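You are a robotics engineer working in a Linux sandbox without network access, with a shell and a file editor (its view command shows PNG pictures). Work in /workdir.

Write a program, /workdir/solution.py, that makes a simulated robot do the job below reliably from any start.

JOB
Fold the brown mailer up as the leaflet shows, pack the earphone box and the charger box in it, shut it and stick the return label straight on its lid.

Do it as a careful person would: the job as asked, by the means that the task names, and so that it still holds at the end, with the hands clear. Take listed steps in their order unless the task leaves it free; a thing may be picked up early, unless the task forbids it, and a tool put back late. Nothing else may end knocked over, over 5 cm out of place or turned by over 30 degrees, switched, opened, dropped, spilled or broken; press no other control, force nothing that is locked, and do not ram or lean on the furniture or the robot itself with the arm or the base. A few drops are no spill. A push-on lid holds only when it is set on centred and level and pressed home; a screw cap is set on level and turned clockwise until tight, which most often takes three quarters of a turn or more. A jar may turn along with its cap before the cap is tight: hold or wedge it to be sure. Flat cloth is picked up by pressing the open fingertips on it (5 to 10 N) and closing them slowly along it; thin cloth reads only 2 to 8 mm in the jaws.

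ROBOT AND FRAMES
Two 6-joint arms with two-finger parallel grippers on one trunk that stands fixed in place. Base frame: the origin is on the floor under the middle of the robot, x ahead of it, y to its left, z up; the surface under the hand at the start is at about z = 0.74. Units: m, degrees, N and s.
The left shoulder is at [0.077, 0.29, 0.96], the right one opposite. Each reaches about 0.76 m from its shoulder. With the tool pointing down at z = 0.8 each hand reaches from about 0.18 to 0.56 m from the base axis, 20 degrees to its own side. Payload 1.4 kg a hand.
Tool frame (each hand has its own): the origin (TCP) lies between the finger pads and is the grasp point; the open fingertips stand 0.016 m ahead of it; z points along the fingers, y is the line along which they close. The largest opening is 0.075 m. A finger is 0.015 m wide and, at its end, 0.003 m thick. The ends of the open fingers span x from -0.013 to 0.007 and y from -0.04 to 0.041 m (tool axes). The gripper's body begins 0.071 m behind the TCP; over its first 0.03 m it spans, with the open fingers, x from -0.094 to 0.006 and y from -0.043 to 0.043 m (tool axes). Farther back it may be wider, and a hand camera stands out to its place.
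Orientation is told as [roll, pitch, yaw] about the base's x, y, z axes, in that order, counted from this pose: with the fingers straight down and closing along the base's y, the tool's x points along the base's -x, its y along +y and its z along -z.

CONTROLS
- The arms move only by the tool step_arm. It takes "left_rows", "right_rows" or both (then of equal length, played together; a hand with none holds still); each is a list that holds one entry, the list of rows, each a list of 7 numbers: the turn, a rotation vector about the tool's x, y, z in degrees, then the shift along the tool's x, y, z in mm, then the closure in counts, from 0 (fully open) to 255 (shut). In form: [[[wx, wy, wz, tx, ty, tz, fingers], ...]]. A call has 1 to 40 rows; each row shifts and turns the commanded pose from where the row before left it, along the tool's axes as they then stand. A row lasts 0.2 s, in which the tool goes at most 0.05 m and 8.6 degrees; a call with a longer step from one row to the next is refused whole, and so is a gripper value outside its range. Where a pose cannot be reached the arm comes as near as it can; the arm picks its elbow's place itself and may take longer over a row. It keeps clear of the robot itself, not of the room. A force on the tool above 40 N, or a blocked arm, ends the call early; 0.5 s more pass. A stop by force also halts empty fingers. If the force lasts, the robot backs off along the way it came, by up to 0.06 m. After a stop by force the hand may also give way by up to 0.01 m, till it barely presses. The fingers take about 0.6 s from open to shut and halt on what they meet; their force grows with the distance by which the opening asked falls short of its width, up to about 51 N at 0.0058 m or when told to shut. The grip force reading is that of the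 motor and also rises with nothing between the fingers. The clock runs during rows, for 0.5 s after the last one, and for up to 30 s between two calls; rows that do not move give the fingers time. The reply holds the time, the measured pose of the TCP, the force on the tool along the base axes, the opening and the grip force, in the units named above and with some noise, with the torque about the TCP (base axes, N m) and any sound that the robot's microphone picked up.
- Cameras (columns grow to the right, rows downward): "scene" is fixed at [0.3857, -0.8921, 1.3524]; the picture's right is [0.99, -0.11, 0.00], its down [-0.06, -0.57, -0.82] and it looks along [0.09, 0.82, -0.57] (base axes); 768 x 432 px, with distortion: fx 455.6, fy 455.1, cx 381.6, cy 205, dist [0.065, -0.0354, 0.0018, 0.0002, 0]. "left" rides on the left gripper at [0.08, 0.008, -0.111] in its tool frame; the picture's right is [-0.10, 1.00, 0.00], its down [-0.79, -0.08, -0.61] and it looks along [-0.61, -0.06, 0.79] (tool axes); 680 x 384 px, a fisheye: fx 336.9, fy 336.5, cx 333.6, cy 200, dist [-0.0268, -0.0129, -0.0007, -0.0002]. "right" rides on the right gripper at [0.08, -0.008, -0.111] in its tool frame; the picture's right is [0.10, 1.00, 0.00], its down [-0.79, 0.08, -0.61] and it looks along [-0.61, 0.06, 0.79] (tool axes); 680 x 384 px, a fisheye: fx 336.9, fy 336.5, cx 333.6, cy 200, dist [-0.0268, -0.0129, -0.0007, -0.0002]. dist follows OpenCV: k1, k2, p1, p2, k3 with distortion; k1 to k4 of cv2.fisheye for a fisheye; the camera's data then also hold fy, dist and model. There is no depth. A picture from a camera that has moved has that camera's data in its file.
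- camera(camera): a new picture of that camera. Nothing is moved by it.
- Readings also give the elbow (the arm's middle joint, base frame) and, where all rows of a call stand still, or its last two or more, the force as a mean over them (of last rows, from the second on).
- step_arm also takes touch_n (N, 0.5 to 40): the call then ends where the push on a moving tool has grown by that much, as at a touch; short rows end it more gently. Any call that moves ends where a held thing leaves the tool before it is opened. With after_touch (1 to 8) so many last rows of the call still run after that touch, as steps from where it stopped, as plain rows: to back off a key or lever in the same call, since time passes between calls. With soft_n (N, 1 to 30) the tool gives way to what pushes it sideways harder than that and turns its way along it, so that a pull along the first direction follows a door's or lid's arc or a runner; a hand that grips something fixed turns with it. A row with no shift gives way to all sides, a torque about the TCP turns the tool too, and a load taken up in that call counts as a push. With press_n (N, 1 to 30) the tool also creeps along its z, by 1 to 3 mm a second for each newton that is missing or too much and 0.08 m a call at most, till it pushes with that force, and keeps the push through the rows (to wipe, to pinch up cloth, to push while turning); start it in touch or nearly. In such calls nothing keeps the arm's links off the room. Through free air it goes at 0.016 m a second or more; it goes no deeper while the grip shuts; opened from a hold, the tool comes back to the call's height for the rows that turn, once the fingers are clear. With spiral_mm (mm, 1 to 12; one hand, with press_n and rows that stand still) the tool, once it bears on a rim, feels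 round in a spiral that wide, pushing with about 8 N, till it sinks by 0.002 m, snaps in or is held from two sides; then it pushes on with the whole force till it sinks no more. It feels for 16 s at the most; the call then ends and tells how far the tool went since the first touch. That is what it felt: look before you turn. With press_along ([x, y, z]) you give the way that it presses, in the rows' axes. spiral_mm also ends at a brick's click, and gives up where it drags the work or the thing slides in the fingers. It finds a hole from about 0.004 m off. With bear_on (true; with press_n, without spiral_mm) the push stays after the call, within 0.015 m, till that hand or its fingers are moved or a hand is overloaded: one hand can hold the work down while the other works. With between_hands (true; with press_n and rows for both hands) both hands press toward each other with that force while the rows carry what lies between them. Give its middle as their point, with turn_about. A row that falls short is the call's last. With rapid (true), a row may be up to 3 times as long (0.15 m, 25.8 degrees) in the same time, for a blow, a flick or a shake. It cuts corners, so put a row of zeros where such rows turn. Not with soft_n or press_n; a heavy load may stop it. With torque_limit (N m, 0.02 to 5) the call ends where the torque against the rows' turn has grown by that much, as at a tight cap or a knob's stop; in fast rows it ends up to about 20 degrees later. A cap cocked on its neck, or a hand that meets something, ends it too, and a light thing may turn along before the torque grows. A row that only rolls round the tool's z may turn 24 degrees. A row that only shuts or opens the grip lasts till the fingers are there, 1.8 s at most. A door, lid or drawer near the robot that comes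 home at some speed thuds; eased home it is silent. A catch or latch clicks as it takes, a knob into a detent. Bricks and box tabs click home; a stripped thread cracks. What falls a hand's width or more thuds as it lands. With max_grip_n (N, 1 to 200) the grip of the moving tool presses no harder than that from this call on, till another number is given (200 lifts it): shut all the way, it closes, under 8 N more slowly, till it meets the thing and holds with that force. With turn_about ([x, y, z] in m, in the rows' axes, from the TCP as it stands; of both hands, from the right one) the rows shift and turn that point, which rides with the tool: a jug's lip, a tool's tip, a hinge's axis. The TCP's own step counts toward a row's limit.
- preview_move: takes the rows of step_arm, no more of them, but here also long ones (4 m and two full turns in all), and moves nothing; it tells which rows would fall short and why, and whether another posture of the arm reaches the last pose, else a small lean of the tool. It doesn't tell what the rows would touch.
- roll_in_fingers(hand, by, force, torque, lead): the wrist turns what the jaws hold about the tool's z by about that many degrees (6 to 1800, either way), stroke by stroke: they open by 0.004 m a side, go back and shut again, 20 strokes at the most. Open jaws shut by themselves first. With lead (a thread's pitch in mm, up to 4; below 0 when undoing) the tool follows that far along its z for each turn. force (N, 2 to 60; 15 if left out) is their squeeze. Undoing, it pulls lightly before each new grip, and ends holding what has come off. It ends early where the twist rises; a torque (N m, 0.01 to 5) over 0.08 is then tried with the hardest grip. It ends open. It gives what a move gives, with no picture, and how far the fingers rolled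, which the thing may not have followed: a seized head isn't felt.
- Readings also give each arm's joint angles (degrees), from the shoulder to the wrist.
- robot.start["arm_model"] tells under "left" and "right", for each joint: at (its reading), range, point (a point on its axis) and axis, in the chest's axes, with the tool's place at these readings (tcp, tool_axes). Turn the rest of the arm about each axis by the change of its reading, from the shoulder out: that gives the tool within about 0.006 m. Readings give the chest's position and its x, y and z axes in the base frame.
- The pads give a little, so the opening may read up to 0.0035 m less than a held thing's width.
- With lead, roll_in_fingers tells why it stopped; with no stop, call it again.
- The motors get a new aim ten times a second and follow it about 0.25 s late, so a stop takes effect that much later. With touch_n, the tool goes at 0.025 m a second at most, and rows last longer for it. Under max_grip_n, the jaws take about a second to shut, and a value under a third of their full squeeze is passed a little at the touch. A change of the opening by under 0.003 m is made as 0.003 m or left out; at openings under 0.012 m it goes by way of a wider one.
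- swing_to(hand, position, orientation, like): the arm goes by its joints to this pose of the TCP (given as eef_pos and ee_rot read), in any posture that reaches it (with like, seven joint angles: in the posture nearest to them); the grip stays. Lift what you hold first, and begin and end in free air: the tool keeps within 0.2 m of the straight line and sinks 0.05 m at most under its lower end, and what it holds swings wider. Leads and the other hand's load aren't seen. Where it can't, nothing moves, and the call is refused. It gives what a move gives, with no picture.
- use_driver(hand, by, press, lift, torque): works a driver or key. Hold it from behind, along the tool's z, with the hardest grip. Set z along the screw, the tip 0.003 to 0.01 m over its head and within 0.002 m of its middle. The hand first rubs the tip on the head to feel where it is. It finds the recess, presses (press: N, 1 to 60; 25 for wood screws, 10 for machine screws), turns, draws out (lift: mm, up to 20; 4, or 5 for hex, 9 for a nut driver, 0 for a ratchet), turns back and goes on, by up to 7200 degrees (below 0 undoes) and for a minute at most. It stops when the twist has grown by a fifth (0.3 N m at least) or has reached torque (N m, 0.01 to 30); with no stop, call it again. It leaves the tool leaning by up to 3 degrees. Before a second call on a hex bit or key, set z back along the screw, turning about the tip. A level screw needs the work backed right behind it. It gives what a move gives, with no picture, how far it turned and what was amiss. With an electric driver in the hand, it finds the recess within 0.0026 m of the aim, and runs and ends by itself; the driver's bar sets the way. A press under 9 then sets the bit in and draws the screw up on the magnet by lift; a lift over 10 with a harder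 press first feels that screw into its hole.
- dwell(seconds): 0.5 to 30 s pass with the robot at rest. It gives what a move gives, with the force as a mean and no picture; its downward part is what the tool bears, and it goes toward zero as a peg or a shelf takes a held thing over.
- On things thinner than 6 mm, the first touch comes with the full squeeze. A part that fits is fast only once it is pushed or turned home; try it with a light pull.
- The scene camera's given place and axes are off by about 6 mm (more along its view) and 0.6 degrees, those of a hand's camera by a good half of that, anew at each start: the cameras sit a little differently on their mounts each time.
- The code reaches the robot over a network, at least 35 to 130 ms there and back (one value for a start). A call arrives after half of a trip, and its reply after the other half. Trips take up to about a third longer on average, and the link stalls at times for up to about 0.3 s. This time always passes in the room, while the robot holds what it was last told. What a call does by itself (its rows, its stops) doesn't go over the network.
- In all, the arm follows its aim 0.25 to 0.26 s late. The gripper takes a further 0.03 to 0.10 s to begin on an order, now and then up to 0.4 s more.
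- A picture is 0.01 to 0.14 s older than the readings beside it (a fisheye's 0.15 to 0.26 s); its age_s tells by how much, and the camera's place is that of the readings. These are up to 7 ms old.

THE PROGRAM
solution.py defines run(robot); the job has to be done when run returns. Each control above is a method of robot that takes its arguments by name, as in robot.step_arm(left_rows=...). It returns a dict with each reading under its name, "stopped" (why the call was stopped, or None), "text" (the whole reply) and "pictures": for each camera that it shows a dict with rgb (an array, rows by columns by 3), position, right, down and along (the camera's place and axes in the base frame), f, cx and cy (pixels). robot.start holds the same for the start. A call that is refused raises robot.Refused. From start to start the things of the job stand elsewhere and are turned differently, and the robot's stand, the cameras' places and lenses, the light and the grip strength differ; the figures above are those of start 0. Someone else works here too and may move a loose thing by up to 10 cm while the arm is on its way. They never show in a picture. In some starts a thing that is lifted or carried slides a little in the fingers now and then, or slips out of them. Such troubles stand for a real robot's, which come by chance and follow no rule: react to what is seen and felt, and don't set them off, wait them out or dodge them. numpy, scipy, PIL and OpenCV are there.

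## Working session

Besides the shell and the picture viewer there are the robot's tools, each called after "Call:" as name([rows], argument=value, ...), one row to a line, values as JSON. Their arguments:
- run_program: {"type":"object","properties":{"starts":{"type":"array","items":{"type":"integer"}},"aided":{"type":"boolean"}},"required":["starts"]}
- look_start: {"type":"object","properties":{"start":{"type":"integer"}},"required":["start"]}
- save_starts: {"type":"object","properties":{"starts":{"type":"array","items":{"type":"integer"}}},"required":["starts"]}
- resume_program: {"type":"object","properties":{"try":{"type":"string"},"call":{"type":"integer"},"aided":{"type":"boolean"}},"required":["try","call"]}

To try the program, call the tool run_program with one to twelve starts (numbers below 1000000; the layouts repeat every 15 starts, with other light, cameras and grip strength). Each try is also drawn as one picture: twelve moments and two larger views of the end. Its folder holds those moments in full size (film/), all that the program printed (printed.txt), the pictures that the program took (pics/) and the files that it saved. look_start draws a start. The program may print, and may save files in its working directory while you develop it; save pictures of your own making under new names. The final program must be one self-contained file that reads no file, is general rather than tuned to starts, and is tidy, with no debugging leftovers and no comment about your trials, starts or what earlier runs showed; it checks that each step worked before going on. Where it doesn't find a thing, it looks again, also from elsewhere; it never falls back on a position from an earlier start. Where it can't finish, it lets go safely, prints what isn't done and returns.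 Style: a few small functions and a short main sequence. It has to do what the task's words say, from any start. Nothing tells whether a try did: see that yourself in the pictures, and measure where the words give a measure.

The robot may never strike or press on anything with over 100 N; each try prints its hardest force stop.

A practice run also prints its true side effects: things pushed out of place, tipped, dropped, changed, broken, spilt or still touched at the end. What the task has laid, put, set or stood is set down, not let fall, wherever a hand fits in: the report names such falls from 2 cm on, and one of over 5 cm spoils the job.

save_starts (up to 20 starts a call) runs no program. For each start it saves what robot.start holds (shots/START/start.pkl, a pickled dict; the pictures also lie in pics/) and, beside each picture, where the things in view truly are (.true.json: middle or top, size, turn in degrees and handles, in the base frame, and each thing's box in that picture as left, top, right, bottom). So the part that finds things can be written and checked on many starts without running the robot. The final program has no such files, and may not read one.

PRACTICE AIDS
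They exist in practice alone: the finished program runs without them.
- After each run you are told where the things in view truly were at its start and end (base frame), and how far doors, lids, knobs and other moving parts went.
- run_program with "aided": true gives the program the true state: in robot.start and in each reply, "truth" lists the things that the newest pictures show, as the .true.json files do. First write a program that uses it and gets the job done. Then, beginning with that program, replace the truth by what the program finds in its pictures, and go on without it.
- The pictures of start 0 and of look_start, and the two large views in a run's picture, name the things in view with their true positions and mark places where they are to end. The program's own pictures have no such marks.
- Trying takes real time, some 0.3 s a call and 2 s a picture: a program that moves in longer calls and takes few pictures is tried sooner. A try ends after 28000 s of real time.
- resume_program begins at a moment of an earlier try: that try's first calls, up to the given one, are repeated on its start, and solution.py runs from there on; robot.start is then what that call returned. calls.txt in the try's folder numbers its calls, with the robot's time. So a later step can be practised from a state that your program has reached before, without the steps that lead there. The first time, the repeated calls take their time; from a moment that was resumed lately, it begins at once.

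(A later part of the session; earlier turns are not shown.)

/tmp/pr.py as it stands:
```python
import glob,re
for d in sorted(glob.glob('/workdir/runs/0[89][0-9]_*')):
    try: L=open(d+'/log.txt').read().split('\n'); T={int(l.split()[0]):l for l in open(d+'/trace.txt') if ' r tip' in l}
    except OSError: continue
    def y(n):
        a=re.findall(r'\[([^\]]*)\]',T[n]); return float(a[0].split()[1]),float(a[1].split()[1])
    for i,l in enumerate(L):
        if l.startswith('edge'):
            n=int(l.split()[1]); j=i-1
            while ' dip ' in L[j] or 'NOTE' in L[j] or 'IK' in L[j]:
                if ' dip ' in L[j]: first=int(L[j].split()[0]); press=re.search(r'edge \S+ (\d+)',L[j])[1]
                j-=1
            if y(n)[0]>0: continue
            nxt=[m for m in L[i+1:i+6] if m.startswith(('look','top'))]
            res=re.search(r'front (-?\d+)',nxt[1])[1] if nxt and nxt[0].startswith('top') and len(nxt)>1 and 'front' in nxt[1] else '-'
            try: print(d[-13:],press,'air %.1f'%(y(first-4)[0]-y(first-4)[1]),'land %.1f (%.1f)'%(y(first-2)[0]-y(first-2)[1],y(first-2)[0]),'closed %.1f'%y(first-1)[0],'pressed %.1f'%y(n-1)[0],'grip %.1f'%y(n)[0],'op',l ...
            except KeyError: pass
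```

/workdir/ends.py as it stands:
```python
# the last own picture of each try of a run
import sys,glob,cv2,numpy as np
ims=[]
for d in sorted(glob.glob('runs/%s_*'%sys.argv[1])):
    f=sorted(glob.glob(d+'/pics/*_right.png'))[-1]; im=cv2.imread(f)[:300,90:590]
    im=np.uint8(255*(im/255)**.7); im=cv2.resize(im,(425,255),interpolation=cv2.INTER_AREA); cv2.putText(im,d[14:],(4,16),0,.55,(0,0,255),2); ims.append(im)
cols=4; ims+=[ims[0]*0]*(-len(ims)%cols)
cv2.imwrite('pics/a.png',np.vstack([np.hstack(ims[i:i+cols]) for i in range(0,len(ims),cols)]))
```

```bash
cd /workdir; for d in runs/091_*; do echo $d; grep -E "^(edge|top)|FAILED|NOTE|DONE crease|(front|back) -?[0-9]+\(" $d/log.txt | cut -c1-150; done; sed -i 's/0\[89\]\[0-9\]_/091_/' /tmp/pr.py; python3 /tmp/pr.py
```

```text
runs/091_start1017
edge     123 r tip [108.1 121.9  -2.1] goal [111.  119.7  -0.4] F [-0.   0.3 24.2] op 62.5
top      124 r tip [108.4  96.1  45.6] goal [110.9  99.5  48.6] F [ 0.8 -1.4 20.3] op 59.9
look 130 r  178 0.79 d [-1.   0.3  0.4] box [ 341. -201.] -91 true [ 336. -194.] -90.0 back 16(?)
== DONE crease the back wall (cpu 1) resume at 129 t 182.7
edge     141 r tip [  43.9 -121.3   -2.1] goal [  45.  -120.9   -0.5] F [ 2.6 -4.6 18.5] op 58.5
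top      142 r tip [ 46.  -97.8  43.4] goal [  44.9 -101.7   46.6] F [ 0.7 -1.2 17.6] op 58.1
look 148 r  171 0.77 d [-5.8  1.7  2.8] box [ 342. -201.] -91 true [ 335. -194.] -90.0 front 15(?)
== DONE crease the front wall (cpu 1) resume at 147 t 208.5
runs/091_start1024
edge     100 r tip [108.3 121.   -5.2] goal [111.  119.1  -0.4] F [-0.3  3.2 22.3] op 61.4
top      101 r tip [106.7  96.2  44.3] goal [110.9  99.4  48.6] F [ 0.4  0.8 17.2] op 59.9
look 107 r  161 0.67 d [ 0.6 -0.7 -1.7] box [ 372. -184.] -90 true [ 385. -179.] -90.0 back 15(15)
== DONE crease the back wall (cpu 1) resume at 106 t 150.6
edge     117 r tip [  44.6 -121.3   -3.6] goal [  45.  -122.8   -1.1] F [ 1.6 -2.6 14.4] op 62.5
top      118 r tip [ 47.  -99.1  41.4] goal [  45.  -103.6   47.8] F [ 1.2 -1.9 15.7] op 62.5
look 124 r  161 0.69 d [-4.1  1.6  1.2] box [ 371. -184.] -90 true [ 385. -179.] -89.0 front 18(18)
== DONE crease the front wall (cpu 1) resume at 123 t 175.5
runs/091_start1032
edge     130 r tip [108.7 121.9  -2. ] goal [111.  119.9   0.1] F [ 0.4  1.1 23.4] op 63.0
top      131 r tip [109.8  96.5  46. ] goal [110.9  99.1  48.9] F [ 0.3 -2.4 20. ] op 59.9
look 137 r  183 0.78 d [0.1 0.8 0.8] box [ 340. -202.] -91 true [ 335. -196.] -90.0 back 16(?)
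== DONE crease the back wall (cpu 1) resume at 136 t 191.4
edge     149 r tip [  44.9 -120.7   -2.2] goal [  45.  -122.6   -0.2] F [ 2.6 -4.2 16.8] op 61.9
top      150 r tip [ 46.7 -96.8  43.6] goal [  44.9 -102.7   48.3] F [ 0.6 -2.1 18. ] op 61.9
look 156 r  172 0.77 d [-5.2  0.6  2.6] box [ 341. -202.] -91 true [ 335. -196.] -90.0 front 17(?)
== DONE crease the front wall (cpu 1) resume at 155 t 218.4
runs/091_start1033
edge     127 r tip [110.  120.3  -2.6] goal [111.  119.2  -0.2] F [ 0.6 -0.5 22.6] op 61.6
top      128 r tip [109.9  96.3  44.2] goal [110.9  99.3  48.6] F [ 1.   0.2 17. ] op 59.7
look 134 r  174 0.72 d [1.2 0.7 0.8] box [ 338. -201.] -91 true [ 343. -198.] -91.0 back 15(15)
== DONE crease the back wall (cpu 1) resume at 133 t 189.4
edge     145 r tip [  45.4 -122.1   -1. ] goal [  45.  -122.    -0.6] F [ 2.  -4.8 15. ] op 60.8
top      146 r tip [ 47.  -99.   44.3] goal [  44.9 -102.7   47.6] F [ 1.4 -1.  18.5] op 60.8
look 152 r  165 0.72 d [-5.9  2.   1.8] box [ 338. -201.] -91 true [ 343. -198.] -91.0 front 17(?)
== DONE crease the front wall (cpu 1) resume at 151 t 215.3
runs/091_start1035
edge     142 r tip [108.4 120.4  -4.2] goal [111.  119.8  -0.2] F [-0.6  1.3 22.9] op 62.8
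top      143 r tip [109.5  96.2  43.1] goal [111.   99.3  48.8] F [ 1.5  2.8 12.6] op 60.0
look 149 r  174 0.73 d [-0.7  0.6 -2.1] box [ 372. -219.] -90 true [ 377. -210.] -89.0 back 16(17)
== DONE crease the back wall (cpu 1) resume at 148 t 214.6
edge     159 r tip [  45.2 -128.1   -3.2] goal [  45.  -123.8   -1.2] F [ 1.4 -2.4 15.4] op 64.4
top      160 r tip [  48.5 -103.7   43.5] goal [  45.  -103.7   47.9] F [ 0.8 -2.9 16. ] op 62.6
look 166 r  133 0.58 d [-7.4  6.6 -0.5] box [ 370. -220.] -91 true [ 373. -211.] -90.0 front 17(?)
== DONE crease the front wall (cpu 1) resume at 165 t 239.9
runs/091_start1038
edge     145 r tip [111.2 122.1  -4. ] goal [111.  118.   -0.8] F [ 0.4 -1.2 24.8] op 59.2
top      146 r tip [108.5  58.1   0.5] goal [110.9  79.1  26.5] F [0.8 3.6 6. ] op 0.0
look 152 r  208 0.91 d [2.3 0.6 0.1] box [ 384. -257.] -101 true [ 384. -251.] -101.0 back -0(?)
edge     165 r tip [110.6 119.2  -4.5] goal [111.  118.8  -0.3] F [-0.1  1.6 23.1] op 60.8
top      166 r tip [111.4  96.8  43.5] goal [110.9  99.5  48.4] F [ 0.3  2.1 13.6] op 59.8
look 172 r  145 0.67 d [-2.   0.3 -0.8] box [ 383. -259.] -101 true [ 385. -251.] -101.0 back 16(15)
== DONE crease the back wall (cpu 2) resume at 171 t 257.1
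edge     184 r tip [  44.3 -121.8   -1.3] goal [  45.  -119.6   -0.6] F [ 2.  -3.3 20.6] op 56.0
edge     198 r tip [  45.7 -121.4   -1.8] goal [  45.  -122.9    0.1] F [ 2.2 -7.4 23. ] op 62.4
top      199 r tip [ 47.6 -99.1  44.2] goal [  45.  -102.7   48.7] F [ 1.1 -2.3 18. ] op 62.4
look 205 r  138 0.63 d [-5.9  2.3  0.5] box [ 383. -258.] -101 true [ 385. -252.] -101.0 front 19(?)
== DONE crease the front wall (cpu 1) resume at 204 t 306.5
091_start1017 21 air -2.2 land -4.8 (-94.2) closed -92.5 pressed -93.4 grip -92.1 op 58.5 -> 15
091_start1024 21 air -2.7 land -4.6 (-94.0) closed -88.6 pressed -89.9 grip -90.1 op 62.5 -> 18
091_start1032 21 air -1.2 land -2.6 (-92.0) closed -88.9 pressed -89.7 grip -89.7 op 61.9 -> 17
091_start1033 21 air -1.9 land -3.4 (-92.8) closed -91.6 pressed -92.2 grip -91.7 op 60.8 -> 17
091_start1035 21 air -4.4 land -5.1 (-94.5) closed -94.5 pressed -95.9 grip -96.0 op 64.4 -> 17
091_start1038 21 air -1.7 land -2.0 (-91.4) closed -93.3 pressed -94.1 grip -93.9 op 56.0 -> -
091_start1038 21 air 1.4 land -0.7 (-87.6) closed -89.9 pressed -90.5 grip -90.2 op 62.4 -> 19
```

```bash
cd /workdir && sed -n 10,32p runs/090_start1032/log.txt | cut -c1-200; echo ...; sed -n 118,165p runs/090_start1032/log.txt | cut -c1-200; echo; sed -n 50,66p runs/090_start1038/log.txt | cut -c1-220; python3 ends.py 090
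```

```text
== DONE find the other things (cpu 2) resume at 74 t 91.2
  75 best pose [ 340. -200.] -90 cost 39 now 110 room -20 @22 clear 8 support 78 free 4
  75 best pose [ 430. -240.] -110 cost 10 now 63 room 5 @10 clear 15 support 118 free 102
  75 best pose [380. -60.] -100 cost 17 now 95 room 20 @10 clear 6 support 102 free 73
  75 gap charger box 91
  75 gap earphone box -18
  75 park earphone box (0, 12) [260. 100.] -170 cost 7
  75 travel cost 8 (plain 8) [ 565. -222.  213.] [ 424. -179.  162.] [ 284. -136.  110.]
  78 find earphone box 0.98 [321.  28.] -90 
  82 find earphone box 0.98 [320.  27.] -90 
gripped  84 l tip [ 276.6 -133.6    1.4] goal [ 275.8 -131.1    3. ] F [ 0.1 -0.1  1.7] op 48.7
  85 travel cost 7 (plain 7) [ 276. -131.   15.] [ 307. -169.   95.] [ 338. -205.   95.]
set down 87 l tip [ 339.2 -209.1    2.3] goal [ 337.7 -205.3    3. ] F [ 1.3 -0.6  6.6] op 48.7
  89 travel cost 8 (plain 8) [ 338. -206.  110.] [ 452. -214.  161.] [ 565. -222.  213.]
look 94 r  222 0.98 d [ 0.5 -0.4 -0.1] box [ 363. -273.] -106  
  94 spots [-190.    0.  125.    0.] cost 0
  NOTE 97 135.0 ['stopped in row 13 (left hand): the force on the tool passed its limit at 40 N (the readings are from after the stop); the commanded pose is now the measured one']
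!! FAILED 97 a move was stopped ['lay_out:813', 'slide:196', 'move:40', 'move:138']
== failure resume at 97 t 135.0
  105 best pose [ 340. -200.] -90 cost 39 now 113 room -20 @22 clear 8 support 78 free 4
  105 best pose [ 430. -240.] -110 cost 10 now 61 room 5 @10 clear 15 support 118 free 102
  105 best pose [380. -60.] -100 cost 17 now 94 room 20 @10 clear 6 support 102 free 73
  105 gap charger box 86
...
  291 level 40
over 13 0.0 292 r tip [47.2 -2.6 36.8] goal [45.   8.7 32.6] F [ 0.   3.2 17. ] op 0.0
look 297 r  145 0.81 d [0.2 7.6 0.5] box [ 343. -201.] -89  back 77(?) lid 3(?) front 93(?)
== DONE stand the back wall up (cpu 1) resume at 296 t 448.2
  297 best pose [ 400. -280.] -95 cost 16 now 36 room -2 @2 clear 22 support 32 free 138
  300 spots [-215.  -10.  155.  -30.] cost 0
  303 stroke to [ 400. -280.] -95
look 305 r  59 0.62 d [ 9.8  1.3 -2.2] box [ 385. -257.] -92  
  306 stroke to [ 400. -280.] -95
look 308 r  51 0.54 d [-4.8 -4.4  0.8] box [ 400. -281.] -94  
look 314 l  138 0.60 d [-10.8   7.7   1.5] box [ 396. -272.] -94  
look 318 r  140 0.76 d [-7.   0.2  0.8] box [ 395. -279.] -93  back 69(?) front 92(?)
behind   319 r tip [122.8  91.1  12.9] goal [116.   86.9  14.1] F [ 4.8  4.3 -0.9] op 0.0
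swept    320 r tip [58.2 60.3 14.8] goal [52.4 50.9 10. ] F [ 0.6 -1.8  0.4] op 0.0
behind   322 r tip [107.1 -94.8  12.5] goal [108.1 -91.8  14.3] F [ 0.8 -1.1  1. ] op 0.0
swept    323 r tip [ 53.1 -55.7  11.6] goal [ 56.6 -39.6  10. ] F [2.5 1.  0.7] op 0.0
look 327 r  134 0.65 d [  5.7 -44.    0.8] box [ 418. -272.] -88  back 64(?) front 87(?) Rbacke 84(?) Rfronte 84(?)
look 330 r  131 0.70 d [-1.9  1.2 -0.7] box [ 417. -274.] -87  back 63(?) front 94(?) Rbacke 85(?) Rfronte 84(?)
  332 ear out right back ear ['0/2412', '0/3032']
  332 ear out right front ear ['791/811', '872/2696']
!! FAILED 332 the right ears do not stay in ['fold_ears:232', 'require:85']
== failure resume at 331 t 521.7
  IK SHORT 339 6.2 [('r', array([ -33.,   32.,   67.,   87.,   63., -112.]))]
  340 best pose [ 400. -280.] -95 cost 16 now 48 room -2 @2 clear 22 support 32 free 138
  342 spots [-215.  -10.  155.  -30.] cost 0
  345 stroke to [ 400. -280.] -95
look 347 r  56 0.55 d [-8.5 -6.2  0.4] box [ 410. -290.] -95  
  348 stroke to [ 400. -280.] -95
look 350 r  53 0.52 d [ 3.4  4.9 -0. ] box [ 397. -278.] -95  
look 355 l  116 0.62 d [-3.9  1.8 -0.3] box [ 392. -274.] -96  
look 359 r  120 0.62 d [-0.4 -2.7  0. ] box [ 391. -273.] -95  back 65(?) front 94(?)
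behind   360 r tip [108.5 -94.9  12.6] goal [108.1 -91.7  14.3] F [-0.5 -0.2  1.7] op 0.0
swept    361 r tip [ 56.6 -45.8   9. ] goal [ 56.6 -39.6  10. ] F [ 2.3  2.3 -0.9] op 0.0
look 365 r  145 0.73 d [ 2.8  0.  -0.6] box [ 390. -269.] -95  back 64(?) front 84(?) Rbacke 85(?) Rfronte 84(?)
  367 ear out right back ear ['0/2322', '0/2989']
  367 ear out right front ear ['0/1279', '0/2831']
== DONE turn the right ears in (cpu 11) resume at 366 t 587.4
look 370 r  182 0.68 d [0.6 0.  0.1] box [ 393. -268.] -95  
look 375 l  96 0.76 d [ 3.7 -2.1 -0.6] box [ 393. -271.] -96  back 66(?) front 80(?)
behind   376 l tip [119.8  91.4  18.1] goal [115.9  86.8  14.1] F [-1.6  4.8 -0.3] op 0.0
swept    377 l tip [57.8 57.8 16.2] goal [52.4 50.9 10. ] F [-0.3 -1.6  1.2] op 0.0
behind   379 l tip [109.5 -94.1  15.3] goal [107.5 -92.4  14.1] F [-0.4  1.2  0.8] op 0.0
swept    380 l tip [ 57.2 -46.8  12.1] goal [ 56.6 -39.6  10. ] F [ 3.1 -2.2  0.7] op 0.0
look 384 l  136 0.82 d [ 1.9 -0.8  0.9] box [ 395. -274.] -95  back 56(?) front 85(?) Lbacke 85(?) Lfronte 84(?)
  386 ear out left back ear ['0/2640', '0/3103']
  386 ear out left front ear ['0/1318', '0/2947']
== DONE turn the left ears in (cpu 1) resume at 385 t 625.0
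  388 best pose [ 430. -240.] -110 cost 10 now 66 room 5 @10 clear 15 support 118 free 104

  144 dip 3.1 on edge -0.96 26 [109.9 120.7  -3.2] [110.1  56.7  -0.8] [ 0.2  2.4 23.7]
  145 dip 3.3 on edge -0.03 26 [109.4 121.   -3.7] [109.7  57.1  -0.8] [-0.9 -4.4 22.7]
  146 dip 3.2 on edge -0.38 26 [109.8 121.1  -3.6] [110.1  57.1  -0.7] [-1.  -0.3 23.6]
edge     147 r tip [109.7 120.5  -3.5] goal [111.  119.9  -0.5] F [ 0.   0.9 24.3] op 63.0
top      148 r tip [110.   79.5  24.7] goal [111.   90.5  38.9] F [1.2 1.7 9.8] op 33.6
look 154 r  169 0.75 d [ 0.2 -0.3 -0.9] box [ 384. -279.] -95  back 4(?)
look 157 r  129 0.71 d [ 1.3 -1.   0.6] box [ 385. -278.] -95  
look 160 r  132 0.70 d [ 0.4 -0.4 -0.5] box [ 384. -278.] -95  
  163 dip 3.1 on edge -0.25 26 [109.  120.6  -4.5] [109.2  56.6  -1.7] [ 1.3 -0.3 22.8]
edge     164 r tip [109.  120.3  -4.5] goal [111.  120.1  -0.4] F [ 0.3  0.6 23.7] op 63.4
  NOTE 165 255.0 ['stopped in row 10 (right hand): the arm was blocked; the commanded pose is now the measured one']
!! FAILED 165 a move was stopped ['pry:87', 'go:153', 'move:40', 'move:138']
== failure resume at 165 t 255.0
DESYNC   175 l tip [209.7  -5.9  81. ] goal [205.1  -0.1  89.7] F [ 1.3 -1.4 -0.4] op 74.9
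look 177 l  232 0.87 d [-5.6 -3.6  0. ] box [ 380. -272.] -98  base 22(?) back 0(?)
DESYNC   180 r tip [126.4  -5.  104.4] goal [130.    0.2 110.1] F [ 0.4 -0.1 -0.3] op 73.9
look 182 r  148 0.68 d [-2.2  4.4  2.5] box [ 380. -276.] -98  back 24(?)
```

View /workdir/pics/a.png

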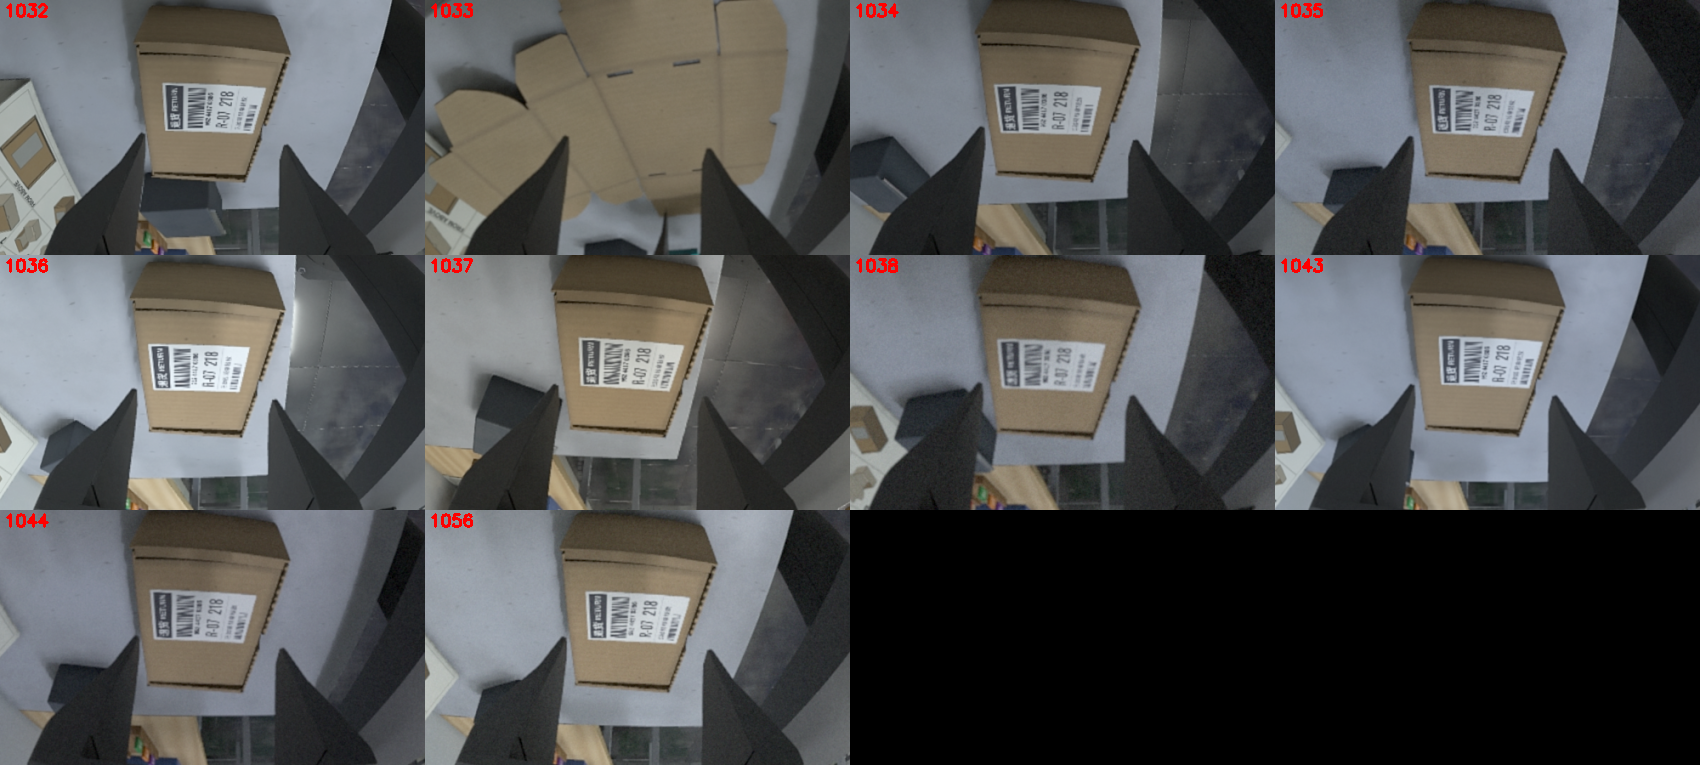

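```bash
cd /workdir && grep -E "^(9[0-9]|10[0-9]|11[0-5]) " runs/090_start1032/trace.txt | cut -c1-200; sed -n 1,10p runs/090_start1032/log.txt | cut -c1-220;  sed -n 32,45p runs/090_start1032/log.txt | cut -c1-220; ls runs/090_start1032 | head -50 | tr '\n' ' '; cat ends.py; grep -n "class Site" -A48 see.py
```

```text
90 121.6 step move l tip [ 564.7 -222.6  212.1] goal [ 564.9 -222.   213.1] F [-0.6 -0.7 -0.2] op 56.8 q [ -7.  -4. 111.  67.  89.  -5.]
91 123.8 step move r tip [ -0.1  49.9 169.9] goal [ -0.   50.  169.9] F [ 1.1 -2.4  0.1] op 75.0 q [ 3. 24. 86. 66. 91. -0.]
92 124.5 step move r tip [ -1.6  50.5 169.8] goal [ -0.   50.  169.9] F [ 1.  -1.6  0.2] op 75.0 q [ 4. 25. 86. 66. 91.  0.]
93 125.4 step move r tip [ -1.6  50.6 169.8] goal [ -0.   50.  169.9] F [ 0.4 -1.7 -0.9] op 75.0 q [ 4. 25. 86. 66. 91.  0.]
95 129.5 step move l tip [189.4  -2.9 111.1] goal [190.1  -0.2 109.4] F [ 1.6 -3.9 -0.7] op 0.0 q [47. 45. 68. 43. 90.  1.]
95 129.5 step move r tip [125.2  -1.2 108.8] goal [124.8   0.1 110. ] F [-0.7  1.9  0.9] op 0.0 q [-17.  19. 109.  54.  91.  -0.]
96 131.8 step move l tip [189.   -5.6   2.4] goal [190.   0.   3.] F [0.2 0.4 6.7] op 0.0 q [47. 54. 77. 26. 90.  1.]
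96 131.8 step move r tip [126.   -0.    2.3] goal [124.8   0.    3. ] F [-0.2 -1.4  7.8] op 0.0 q [-18.  33. 118.  31.  91.  -0.]
97 135.0 step move l tip [240.  -91.9   1.7] goal [245.4 -96.1   3. ] F [-0.7  0.9  0.3] op 0.0 q [47. 45. 93. 32. 89.  1.]
97 135.0 step move r tip [57.8 -4.8  2.6] goal [56.6 -7.3  3. ] F [ 1.5  0.  -0.2] op 0.0 q [ -4.  33. 118.  31.  91.  -0.]
98 135.8 step move l tip [240.  -91.9   1.7] goal [240.  -91.9   1.7] F [ 1.1  0.4 -1. ] op 0.0 q [47. 45. 93. 32. 89.  1.]
99 137.0 step move l tip [241.  -94.2   1.7] goal [240.  -91.9   1.7] F [ 1.2 -0.7  0. ] op 14.0 q [47. 45. 93. 33. 89.  1.]
100 139.0 step move l tip [ 250.4 -106.4   92.9] goal [ 248.7 -104.3   95. ] F [ 1.9 -1.3 -0.8] op 14.0 q [47. 34. 90. 48. 89.  1.]
101 142.6 step move l tip [ 561.1 -224.4  216.3] goal [ 562.2 -224.1  213.1] F [-0.4  0.4 -0.1] op 74.8 q [ -6.  -4. 110.  68.  90.  -5.]
102 143.4 step move r tip [57.4 -4.7  2.5] goal [57.7 -4.7  2.5] F [ 0.2 -0.1  0. ] op 0.0 q [ -4.  33. 118.  31.  91.  -0.]
103 144.5 step move r tip [58.  -4.6  2.5] goal [57.7 -4.7  2.5] F [-0.4 -1.3  0. ] op 14.0 q [ -4.  33. 118.  31.  91.  -0.]
104 146.5 step move r tip [57.1 -5.8 96.8] goal [57.4 -5.5 97.4] F [-1.   0.5 -0.9] op 14.0 q [ -3.  20. 111.  51.  91.  -0.]
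105 149.3 step move r tip [283.9  24.4 211.3] goal [284.6  24.6 212.9] F [-1.5 -2.5 -1.4] op 75.0 q [-42.  19.  84.  72.  84. -43.]
106 159.8 step move l tip [ 334.9 -211.    46.7] goal [ 333.  -205.6   45.4] F [0.1 1.  1.5] op 74.8 q [ 40.   6. 143.  15.  74. -36.]
107 160.6 step move l tip [ 335.3 -211.2   45.7] goal [ 333.  -205.6   45.4] F [-0.   0.3  1.3] op 74.8 q [ 40.   7. 143.  15.  74. -36.]
108 161.4 swin view l tip [ 332.9 -204.6   46.9] goal [ 333.  -205.6   45.4] F [0.3 1.2 0.3] op 74.8 q [ 39.   7. 143.  13.  74. -36.]
110 162.4 step move l tip [ 334.1 -210.8   28.6] goal [ 332.3 -208.7   30.2] F [-0.7  1.2  0.9] op 74.8 q [ 40.  10. 145.   9.  75. -36.]
111 163.2 step move l tip [ 333.9 -210.9   28.7] goal [ 332.3 -208.7   30.2] F [0.6 1.4 0.9] op 74.8 q [ 40.  10. 146.   8.  74. -36.]
113 165.2 step move l tip [ 332.9 -213.4    2.1] goal [ 332.3 -210.     3. ] F [ 1.1 -0.3  5.2] op 65.8 q [ 40.  16. 147.   1.  74. -36.]
114 167.2 step move l tip [ 332.2 -211.4    1.9] goal [ 332.3 -210.     3. ] F [-0.  -0.8  1.9] op 48.7 q [ 40.  16. 147.   0.  74. -37.]
115 167.9 step move l tip [ 331.9 -211.1   13.8] goal [ 332.4 -210.4   14.9] F [-0.3 -0.1 -1.7] op 48.7 q [ 40.  13. 147.   4.  74. -37.]
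  31 sights right 9 9 [ 4.  -3.9 -2.7]
  61 sights left 9 9 [-4.8  1.1  3.6]
  61 calibrated [0.5 1.7 2.1 1.2 1.4 1.5 2.6 2.6 1.  1.3 1.4 5.6 1.4 2.5 1.8 1.1 0.9 1.3] [ 361.3 -274.5] -106.26222716409387  [ 0.7 -0.1 -1.8 -2.5  0.1 -1.3] [-1.5 -1.  -0.  -2.2 -0.8  0.2]
== DONE find the blank (cpu 6) resume at 61 t 72.2
  75 near 0.45 [ 206. -100.] 180.0
  75 left 0.82 [470. 257.] 90.0
  75 right 0.38 [ 470. -465.] -90.0
  75 leaflet 0.73 [ 662.7 -141. ] -12.0
  75 things [('earphone box', '0.87', array([318.,  36.]), -90), ('charger box', '0.80', array([303., 172.]), -140), ('label', '0.73', array([425., 153.]), -85)]
== DONE find the other things (cpu 2) resume at 74 t 91.2
  105 gap charger box 86
  105 gap earphone box 10
  105 park earphone box (0, 25) [600. 180.] -130 cost 6
  105 travel cost 8 (plain 8) [ 562. -224.  213.] [ 448. -215.  161.] [ 333. -206.  110.]
DESYNC   107 l tip [ 335.3 -211.2   45.7] goal [ 333.  -205.6   45.4] F [-0.   0.3  1.3] op 74.8
  109 find earphone box 0.93 [257. 100.] -170 
  112 find earphone box 0.97 [256. 100.] -171 
gripped  114 l tip [ 332.2 -211.4    1.9] goal [ 332.3 -210.     3. ] F [-0.  -0.8  1.9] op 48.7
  115 travel cost 20 (plain 879) [ 332. -210.   15.] [569. -40. 130.] [503.  95.  95.]
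set down 117 l tip [502.8  87.1  -2.5] goal [503.2  94.8   3. ] F [ 0.8 -2.1  2. ] op 48.7
  119 travel cost 9 (plain 9) [503.  95. 110.] [533. -65. 161.] [ 562. -224.  213.]
DESYNC   122 r tip [ -1.4  48.9 168.7] goal [ -0.2  50.1 169.8] F [ 0.9 -0.8 -0.4] op 75.0
look 124 r  197 0.98 d [31.6 14.8  2.5] box [ 357. -242.] -104  
look 127 r  217 0.96 d [ 1.7  0.8 -0.1] box [ 356. -239.] -104  
calls.txt film film.png log.txt look_0094.jpg look_0124.jpg look_0127.jpg look_0132.jpg look_0138.jpg look_0141.jpg look_0144.jpg look_0148.jpg look_0152.jpg look_0155.jpg look_0167.jpg look_0170.jpg look_0173.jpg look_0185.jpg look_0188.jpg look_0191.jpg look_0201.jpg look_0204.jpg look_0217.jpg look_0228.jpg look_0232.jpg look_0235.jpg look_0238.jpg look_0249.jpg look_0253.jpg look_0267.jpg look_0270.jpg look_0283.jpg look_0286.jpg look_0289.jpg look_0297.jpg look_0305.jpg look_0308.jpg look_0314.jpg look_0318.jpg look_0327.jpg look_0330.jpg look_0347.jpg look_0350.jpg look_0355.jpg look_0359.jpg look_0365.jpg look_0370.jpg look_0375.jpg look_0384.jpg look_0395.jpg # the last own picture of each try of a run
import sys,glob,cv2,numpy as np
ims=[]
for d in sorted(glob.glob('runs/%s_*'%sys.argv[1])):
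    f=sorted(glob.glob(d+'/pics/*_right.png'))[-1]; im=cv2.imread(f)[:300,90:590]
    im=np.uint8(255*(im/255)**.7); im=cv2.resize(im,(425,255),interpolation=cv2.INTER_AREA); cv2.putText(im,d[14:],(4,16),0,.55,(0,0,255),2); ims.append(im)
cols=4; ims+=[ims[0]*0]*(-len(ims)%cols)
cv2.imwrite('pics/a.png',np.vstack([np.hstack(ims[i:i+cols]) for i in range(0,len(ims),cols)]))
129:class Site:
130-    """The table's edges and the things that stand on it."""
131-
132-    def __init__(self):
133-        self.things, self.edges = {}, {}
134-
135-    def support(self, points):
136-        """How far (mm) the points are from dropping off the table."""
137-        return np.min([-apply(inv(F), points)[..., 0] for name, F in self.edges.items() if name != 'leaflet'], 0) / MM
138-
139-    def clearance(self, points, boxes=(), feeder=True, leaflet=True):
140-        """How far (mm) the points keep from the leaflet, the label feeder and these small boxes."""
141-        ahead, _, up = np.moveaxis(apply(inv(self.edges['leaflet']), points) / MM, -1, 0)
142-        gaps = [.45 * up - ahead] * leaflet
143-        if feeder:
144-            gaps += [outside(self.things['label'], points, *block) for block in (((-60, -19, -200), (60, 99, 75)), ((-38, -51, 12), (38, 0, 86)))]
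145-        for name in boxes:
146-            width, length, height = BOXES[name]
147-            gaps.append(outside(self.things[name], points, (-width / 2, -length / 2, -200), (width / 2, length / 2, height)))
148-        return np.min(gaps, 0)
```

```bash
cd /workdir && mkdir -p old/v091 && cp core.py model.py see.py job.py plan.py ops.py main.py old/v091/ && sed -n 258,520p ops.py
```

```text
def on_lid(hand, wall=90, out=0, down=0, upright=False):
    """The waypoint of a pinch on the lid from the side."""
    y, z = (56.5, 1.5) + 134 * arc(wall)[0]
    return hand.at(77 + out, y, z + .3 * out, 90, 52, push=(0, 0, -down), roll=0 if upright else wall - 90)


def take_lid(job, hand):
    """Pinches the lid and stands the back wall up by it."""
    job.sight(hand, hand.at(190, 10, 160, 72, 42), on_lid(hand, job.angles['back'], 75, upright=True), loose={'back': 8, 'front': 4}, grip=OPEN)
    wall = job.angles['back']
    job.go(hand, *[on_lid(hand, wall + 3, out, upright=True) for out in (65, 0)], max_grip_n=200)
    job.go(hand, *[on_lid(hand, a) for a in np.linspace((wall + 84) / 2, 84, 5)], grip=SHUT)
    job.tell(hand, 'pinch')  #dev
    require(hand.opening > MM, 'the lid is not held')
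    job.angles['back'] = 84


def rising(hand, outer, bend, load=0., out=0, opening=0):
    """The waypoint of a finger that pushes on the inner wall, for these angles of the side's creases."""
    u, n = arc(outer + bend)
    x, z = (93.3, 1.5) + 70.4 * arc(outer)[0] + 67 * u - 22 * arc(max(outer + bend, 56))[0] - 1.5 * n + (out, 0)
    return hand.at(x, -6, z + out / 8, 0, 35, 45 - .7 * out, -3 - opening / 2, (load * n[0], 0, load * n[1]))


def astride(hand, z, opening, lean=0, inward=0., down=0., out=0):
    """The waypoint of a hand whose outer fingertip lies on the upright side wall."""
    return hand.at(95 + out, -6, z, 0, 35, lean, opening / 2, (-inward, 0, -down))


def tilted(hand, waypoint, tilt, up):
    """The waypoint of a hand that holds the mailer, tilted about the hand's own side and lifted."""
    lifted = pose(p=(0, 0, up * MM)) @ hinged(ry(-hand.sign * tilt), (-hand.sign * 95, 0, 0))
    return hand.box @ lifted @ inv(hand.box) @ waypoint[0], FREE


def raise_side(job, hand, holder, pressed):
    """Lifts the mailer, to a better spot if need be, sets its side down on a finger and pushes that side upright."""
    job.sight(hand, hand.at(*BESIDE), loose={'back': 4, hand.side + ' outer': (0, 45) if job.again else 2}, grip=SHUT)
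    spot, gain = best_pose(job, side_work(job, hand), job.outline(), BEARING[:4], job.box, BOXES)
    aside = spot @ inv(job.box) if gain > 7 else np.eye(4)
    held, pressed = (aside @ holder.goal, FREE), (aside @ pressed[0], pressed[1])
    job.place(aside @ job.box)
    job.landing = holder, held
    job.move({hand: [hand.at(*BESIDE), rising(hand, 9, 11, out=35)], holder: [tilted(holder, held, 4, 52)]}, speed=15, spin=3, max_grip_n=200)
    job.ang('tilt', (hand.side,))  #dev
    job.go(hand, rising(hand, 9, 11, out=10), *[rising(hand, 9, 11)] * 2)
    job.move({hand: [rising(hand, 9, 11, f) for f in (0, 0, .5, 1, 1.5)], holder: [tilted(holder, held, t, 13 * t) for t in (3, 2, 1, 0)] + [pressed]})
    job.landing = None
    job.go(hand, *[rising(hand, a, 18, 2.2) for a in (15, 24, 33, 42)], speed=20)
    job.tell(hand, 'half', -3); job.ang('', (hand.side,))  #dev
    job.go(hand, *[rising(hand, a, 18, f, opening=width) for a, f, width in (
        (46, 2.3, 25), (50, 2.3, 50), (55, 2.4, 64), (64, 2.4, 64), (73, 2.4, 64), (82, 2.4, 64), (90, 2.4, 64))], speed=20, grip=counts(64))
    job.go(hand, rising(hand, 91, 32, 3, opening=64), rising(hand, 91, 45, 3, opening=64), astride(hand, 55, 64, 45, 3, 1), speed=14)
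    job.tell(hand, 'span', 32); job.ang('', (hand.side,))  #dev


def raise_rolled_side(job, hand, holder, pressed):
    """Pushes a side upright whose inner wall has been rolled over before."""
    job.go(holder, pressed)
    job.sight(hand, astride(hand, 130, 75, 45, out=70), loose={hand.side + ' outer': (50, 88)}, grip=OPEN)
    pushing = [astride(hand, z, 75, 60, inward, out=out) for z, out, inward in ((80, 65, 0), (38, 60, 0), (38, 25, 1), (45, 3, 3))]
    job.go(hand, *pushing, speed=15, max_grip_n=200)
    job.go(hand, astride(hand, 55, 64, 45, 3, 1), grip=counts(64))


def latch_side(job, hand):
    """Rolls the inner wall over the ears, squeezes the two layers together and drags the tabs down into their slots."""
    names = [f'{hand.side} {name}' for name in ('outer', 'top', 'inner', 'front ear', 'back ear')]
    job.heard, stood = '', job.angles.get(names[0], 0) > 84
    for z, opening, lean, down in ROLLING:
        job.go(hand, *[astride(hand, z, opening, lean, 1.5 * (z > 25), down)] * 2, grip=counts(opening))
        if opening in (50, 26): job.tell(hand, 'astride', opening / 2); job.ang('', (hand.side,))  #dev
    job.go(hand, *[astride(hand, 22, 9, down=-1)] * 3, grip=SHUT, max_grip_n=200)
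    job.tell(hand, 'squeeze', 5); job.ang('', (hand.side,))  #dev
    require(hand.opening > .0065, f'the {hand.side} side has not rolled over')
    job.angles.update(zip(names, (50, 50, 80, 88, 88)))
    job.go(hand, *[astride(hand, 22, 9)] * 3, max_grip_n=9)
    for down in (11.5, 15, 18.5, 22, 24):
        if job.heard.count('click') < 2:
            with contextlib.suppress(Stopped):
                job.go(hand, astride(hand, 20, 9, down=down), give=.17)
            job.tell(hand, 'press', 5); job.ang('', (hand.side,))  #dev
    job.go(hand, astride(hand, 20, 9))
    require(stood or job.heard.count('click') > 1, f'the {hand.side} tabs have not clicked home')
    job.angles.update(zip(names, (90, 81, 99, 90, 90)))


def grip_side(job, hand):
    """Grips a finished side wall, unless the hand does so already."""
    if hand.grip != SHUT:
        job.sight(hand, hand.at(200, -6, 150, 0, 35, 30), astride(hand, 110, 24, 10), grip=counts(24))
        job.go(hand, astride(hand, 80, 24), astride(hand, 32, 24), astride(hand, 32, 24), speed=20)
        job.go(hand, *[astride(hand, 32, 9)] * 3, grip=SHUT, max_grip_n=200)
    require(5 < hand.opening / MM < 13, 'the side wall is not held')


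def leave_side(job, hand):
    z = hand.tip(0, hand.goal)[2]
    job.go(hand, astride(hand, z, 24), astride(hand, z, 24), astride(hand, 110, 24, 10), hand.at(210, -6, 140, 0, 35, 30), grip=counts(24), max_grip_n=200)


def fold_left_side(job):
    left, right = job.hands
    for hand in job.hands:
        if hand.push.any():
            let_go(job, hand, 100)
    job.go(left, left.home(), **FAST)
    if 'left inner' not in job.angles:
        shift_for(job, side_work(job, left, right), BEARING[:4], 8)
    square_front(job)
    take_lid(job, right)
    (raise_rolled_side if 'left inner' in job.angles else raise_side)(job, left, right, on_lid(right, 84, down=8))
    job.go(right, on_lid(right, 92, down=8))
    latch_side(job, left)
    job.angles['back'] = 89
    job.go(left, astride(left, 20, 16), astride(left, 32, 16), grip=counts(20), max_grip_n=200)
    job.go(left, *[astride(left, 32, 9)] * 3, grip=SHUT)
    job.go(right, on_lid(right, 86))
    job.go(right, on_lid(right, 86), on_lid(right, 86, 75, upright=True), right.at(220, 0, 130, 45, 35, 20), grip=counts(40))


def fold_right_side(job):
    left, right = job.hands
    grip_side(job, left)
    (raise_rolled_side if 'right inner' in job.angles else raise_side)(job, right, left, astride(left, 32, 9, down=8))
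    latch_side(job, right)
    job.angles.update(front=89, back=90)
    leave_side(job, right)
    job.go(left, astride(left, 32, 9))


# ---------------------------------------------------------------- packing
SLOTS = {'earphone box': -31, 'charger box': 31}
VANTAGE = (200, 0, 160, 85, 42)


def bring_round(job):
    """Carries the open mailer by its side wall to where it can be packed and shut."""
    left, right = job.hands
    grip_side(job, left)
    job.sight(right, right.at(*VANTAGE), loose={'lid': 3})
    job.go(right, right.home(), **FAST)
    target, _ = best_pose(job, closing_work(job), job.outline(), BEARING[:4], CLOSING, BOXES)
    here, there = left.stay(), (target @ inv(job.box) @ left.goal, FREE)
    job.landing = left, here
    job.go(left, raised(here, 0), raised(here, 30), raised(there, 30), raised(there, 8), there, speed=15, spin=3, max_grip_n=30)
    job.landing = None
    job.place(target)
    leave_side(job, left)
    job.sight(left, left.at(*VANTAGE), loose={'lid': 3}, grip=OPEN)
    job.closing = target
    require(not strayed(job), 'the mailer has not come round')


def strayed(job):
    return np.linalg.norm(apply(job.box, BEARING[:4]) - apply(job.closing, BEARING[:4]), axis=1).max() > .05


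def find_at(job, hand, name, height, dark=0.):
    """The score and the pose of a small box near the fingers whose underside is this many mm over the table; dark card is left out."""
    picture, tip = job.view(hand), apply(hand.now, (0, 0, .016))[:2]
    picture.update(pose=pose(p=(0, 0, -height * MM)) @ picture['pose'], rgb=picture['rgb'] * ~(picture['rgb'].max(2, keepdims=True) < dark))
    return find(picture, name, (tip - .1, tip + .1))


def pick_up(job, name):
    """Grips a small box the way it is to be packed, after moving it to where that can be done; False if it is found in the mailer."""
    things = job.site.things
    for _ in range(5):
        if outside(job.box, things[name][:3, 3], *STANDING[0]) < 0:
            return False
        ends = np.array([things[name], things[name] @ pose(rz(180))])
        costs = grasp_cost(job, name, ends, PACKING)
        things[name] = ends[costs.argmin()]
        job.note('pack', name, costs ** .5, things[name][:2, 3] / MM, round(heading(things[name])))  #dev
        if costs.min() > HARD:
            park(job, name, np.zeros((0, 3)))
        elif take_box(job, job.left, name, PACKING):
            return True
    raise Failed(f'the {name} could not be taken')


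def slip_of(job, name, z):
    """Sees that the small box is still held, with the fingertips z mm high; gives how far it lies ahead of its place in the fingers."""
    hand = job.left
    score, seen = find_at(job, hand, name, z - 3)
    slip = inv(hand.now @ inv(on_box(hand, np.eye(4), PACKING, z)[0])) @ seen
    job.note('in hand', name, '%.2f' % score, slip[:3, 3] / MM, '%.1f' % wrap(heading(slip), 180), job.whereis(name), job.where())  #dev
    require(hand.opening > .03 and score > .3, f'the {name} has slipped in the fingers')
    return slip[1, 3]


def lies_in(job, name):
    score, seen = find_at(job, job.left, name, 3, dark=.28)
    middle = (inv(job.left.box) @ seen)[:2, 3] / MM
    job.note('packed', name, '%.2f' % score, middle, job.whereis(name), job.where())  #dev
    job.go(job.left, over_slot(job.left, name))
    return score > .3 and (np.abs(middle) < (70, 45)).all()


def over_slot(hand, name, y=-22, z=125):
    return on_box(hand, hand.box, PACKING, z, 0, SLOTS[name], y)


def has_dropped_in(job, name):
    """Looks whether a small box that has left the fingers lies in the mailer."""
    travel(job, over_slot(job.left, name), grip=OPEN)
    job.sight(job.left, over_slot(job.left, name, -10, 105), loose={'lid': 3})
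    return lies_in(job, name)


def lay_in(job, name):
    hand = job.left
    job.go(hand, *[on_box(hand, job.site.things[name], PACKING, z) for z in (15, 45)], speed=15)
    slip_of(job, name, 45)
    travel(job, over_slot(hand, name), over_slot(hand, name, -10, 105), speed=28)
    slip = slip_of(job, name, 105)
    job.sight(hand, hand.stay(), loose={'lid': 3})
    slot = hand.box @ pose(p=hand.flip @ (SLOTS[name] * MM, .003 - np.clip(slip, -.004, .008), 0))
    set_down(job, hand, name, lambda z, down: on_box(hand, slot, PACKING, z, down), 3)
    require(lies_in(job, name), f'the {name} does not lie in the mailer')


def pack(job, name):
    if not job.again or strayed(job) or not has_dropped_in(job, name):
        if strayed(job):
            bring_round(job)
        if pick_up(job, name):
            lay_in(job, name)
    job.done.add(name)


# ---------------------------------------------------------------- shutting

def fork(hand, x, y, z, push=(0, 0, 0), opening=55, yaw=90):
    """The waypoint of the front finger of a hand that reaches in from the side."""
    return hand.at(x, y, z, yaw, 70, finger=-opening / 2, push=push)


def come_beside(job, hand, y, z, loose):
    """Finds the mailer, brings the hand beside its lid, and looks once more from there."""
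    job.sight(hand, hand.at(*VANTAGE), loose={'lid': 3, **loose}, grip=counts(55))
    job.go(hand, fork(hand, 165, y, z))
    job.look(hand, dict.fromkeys(['lid', *loose], 3))


def hold_lid(job, hand):
    """Pinches the upright lid from the side, unless the hand does so already."""
    if hand.grip != SHUT:
        come_beside(job, hand, 29, 135, {})
        job.go(hand, fork(hand, 140, 29, 116), fork(hand, 58, 29, 116), max_grip_n=200)
        job.go(hand, *[fork(hand, 58, 55, 116, opening=3)] * 4, grip=SHUT)
    require(hand.opening > MM, 'the lid is not held')


def on_flap(hand, angle, load=0., out=0):
    u, n = arc(angle)
    up, forward = 49 * u - 3 * n
    return fork(hand, 55 + out, 56.5 - forward + np.interp(angle, [30, 90], [4, 0]), 178.5 + up, (0, -load * (n[1] + .15), load * n[0]))


def fold_flap(job):
```

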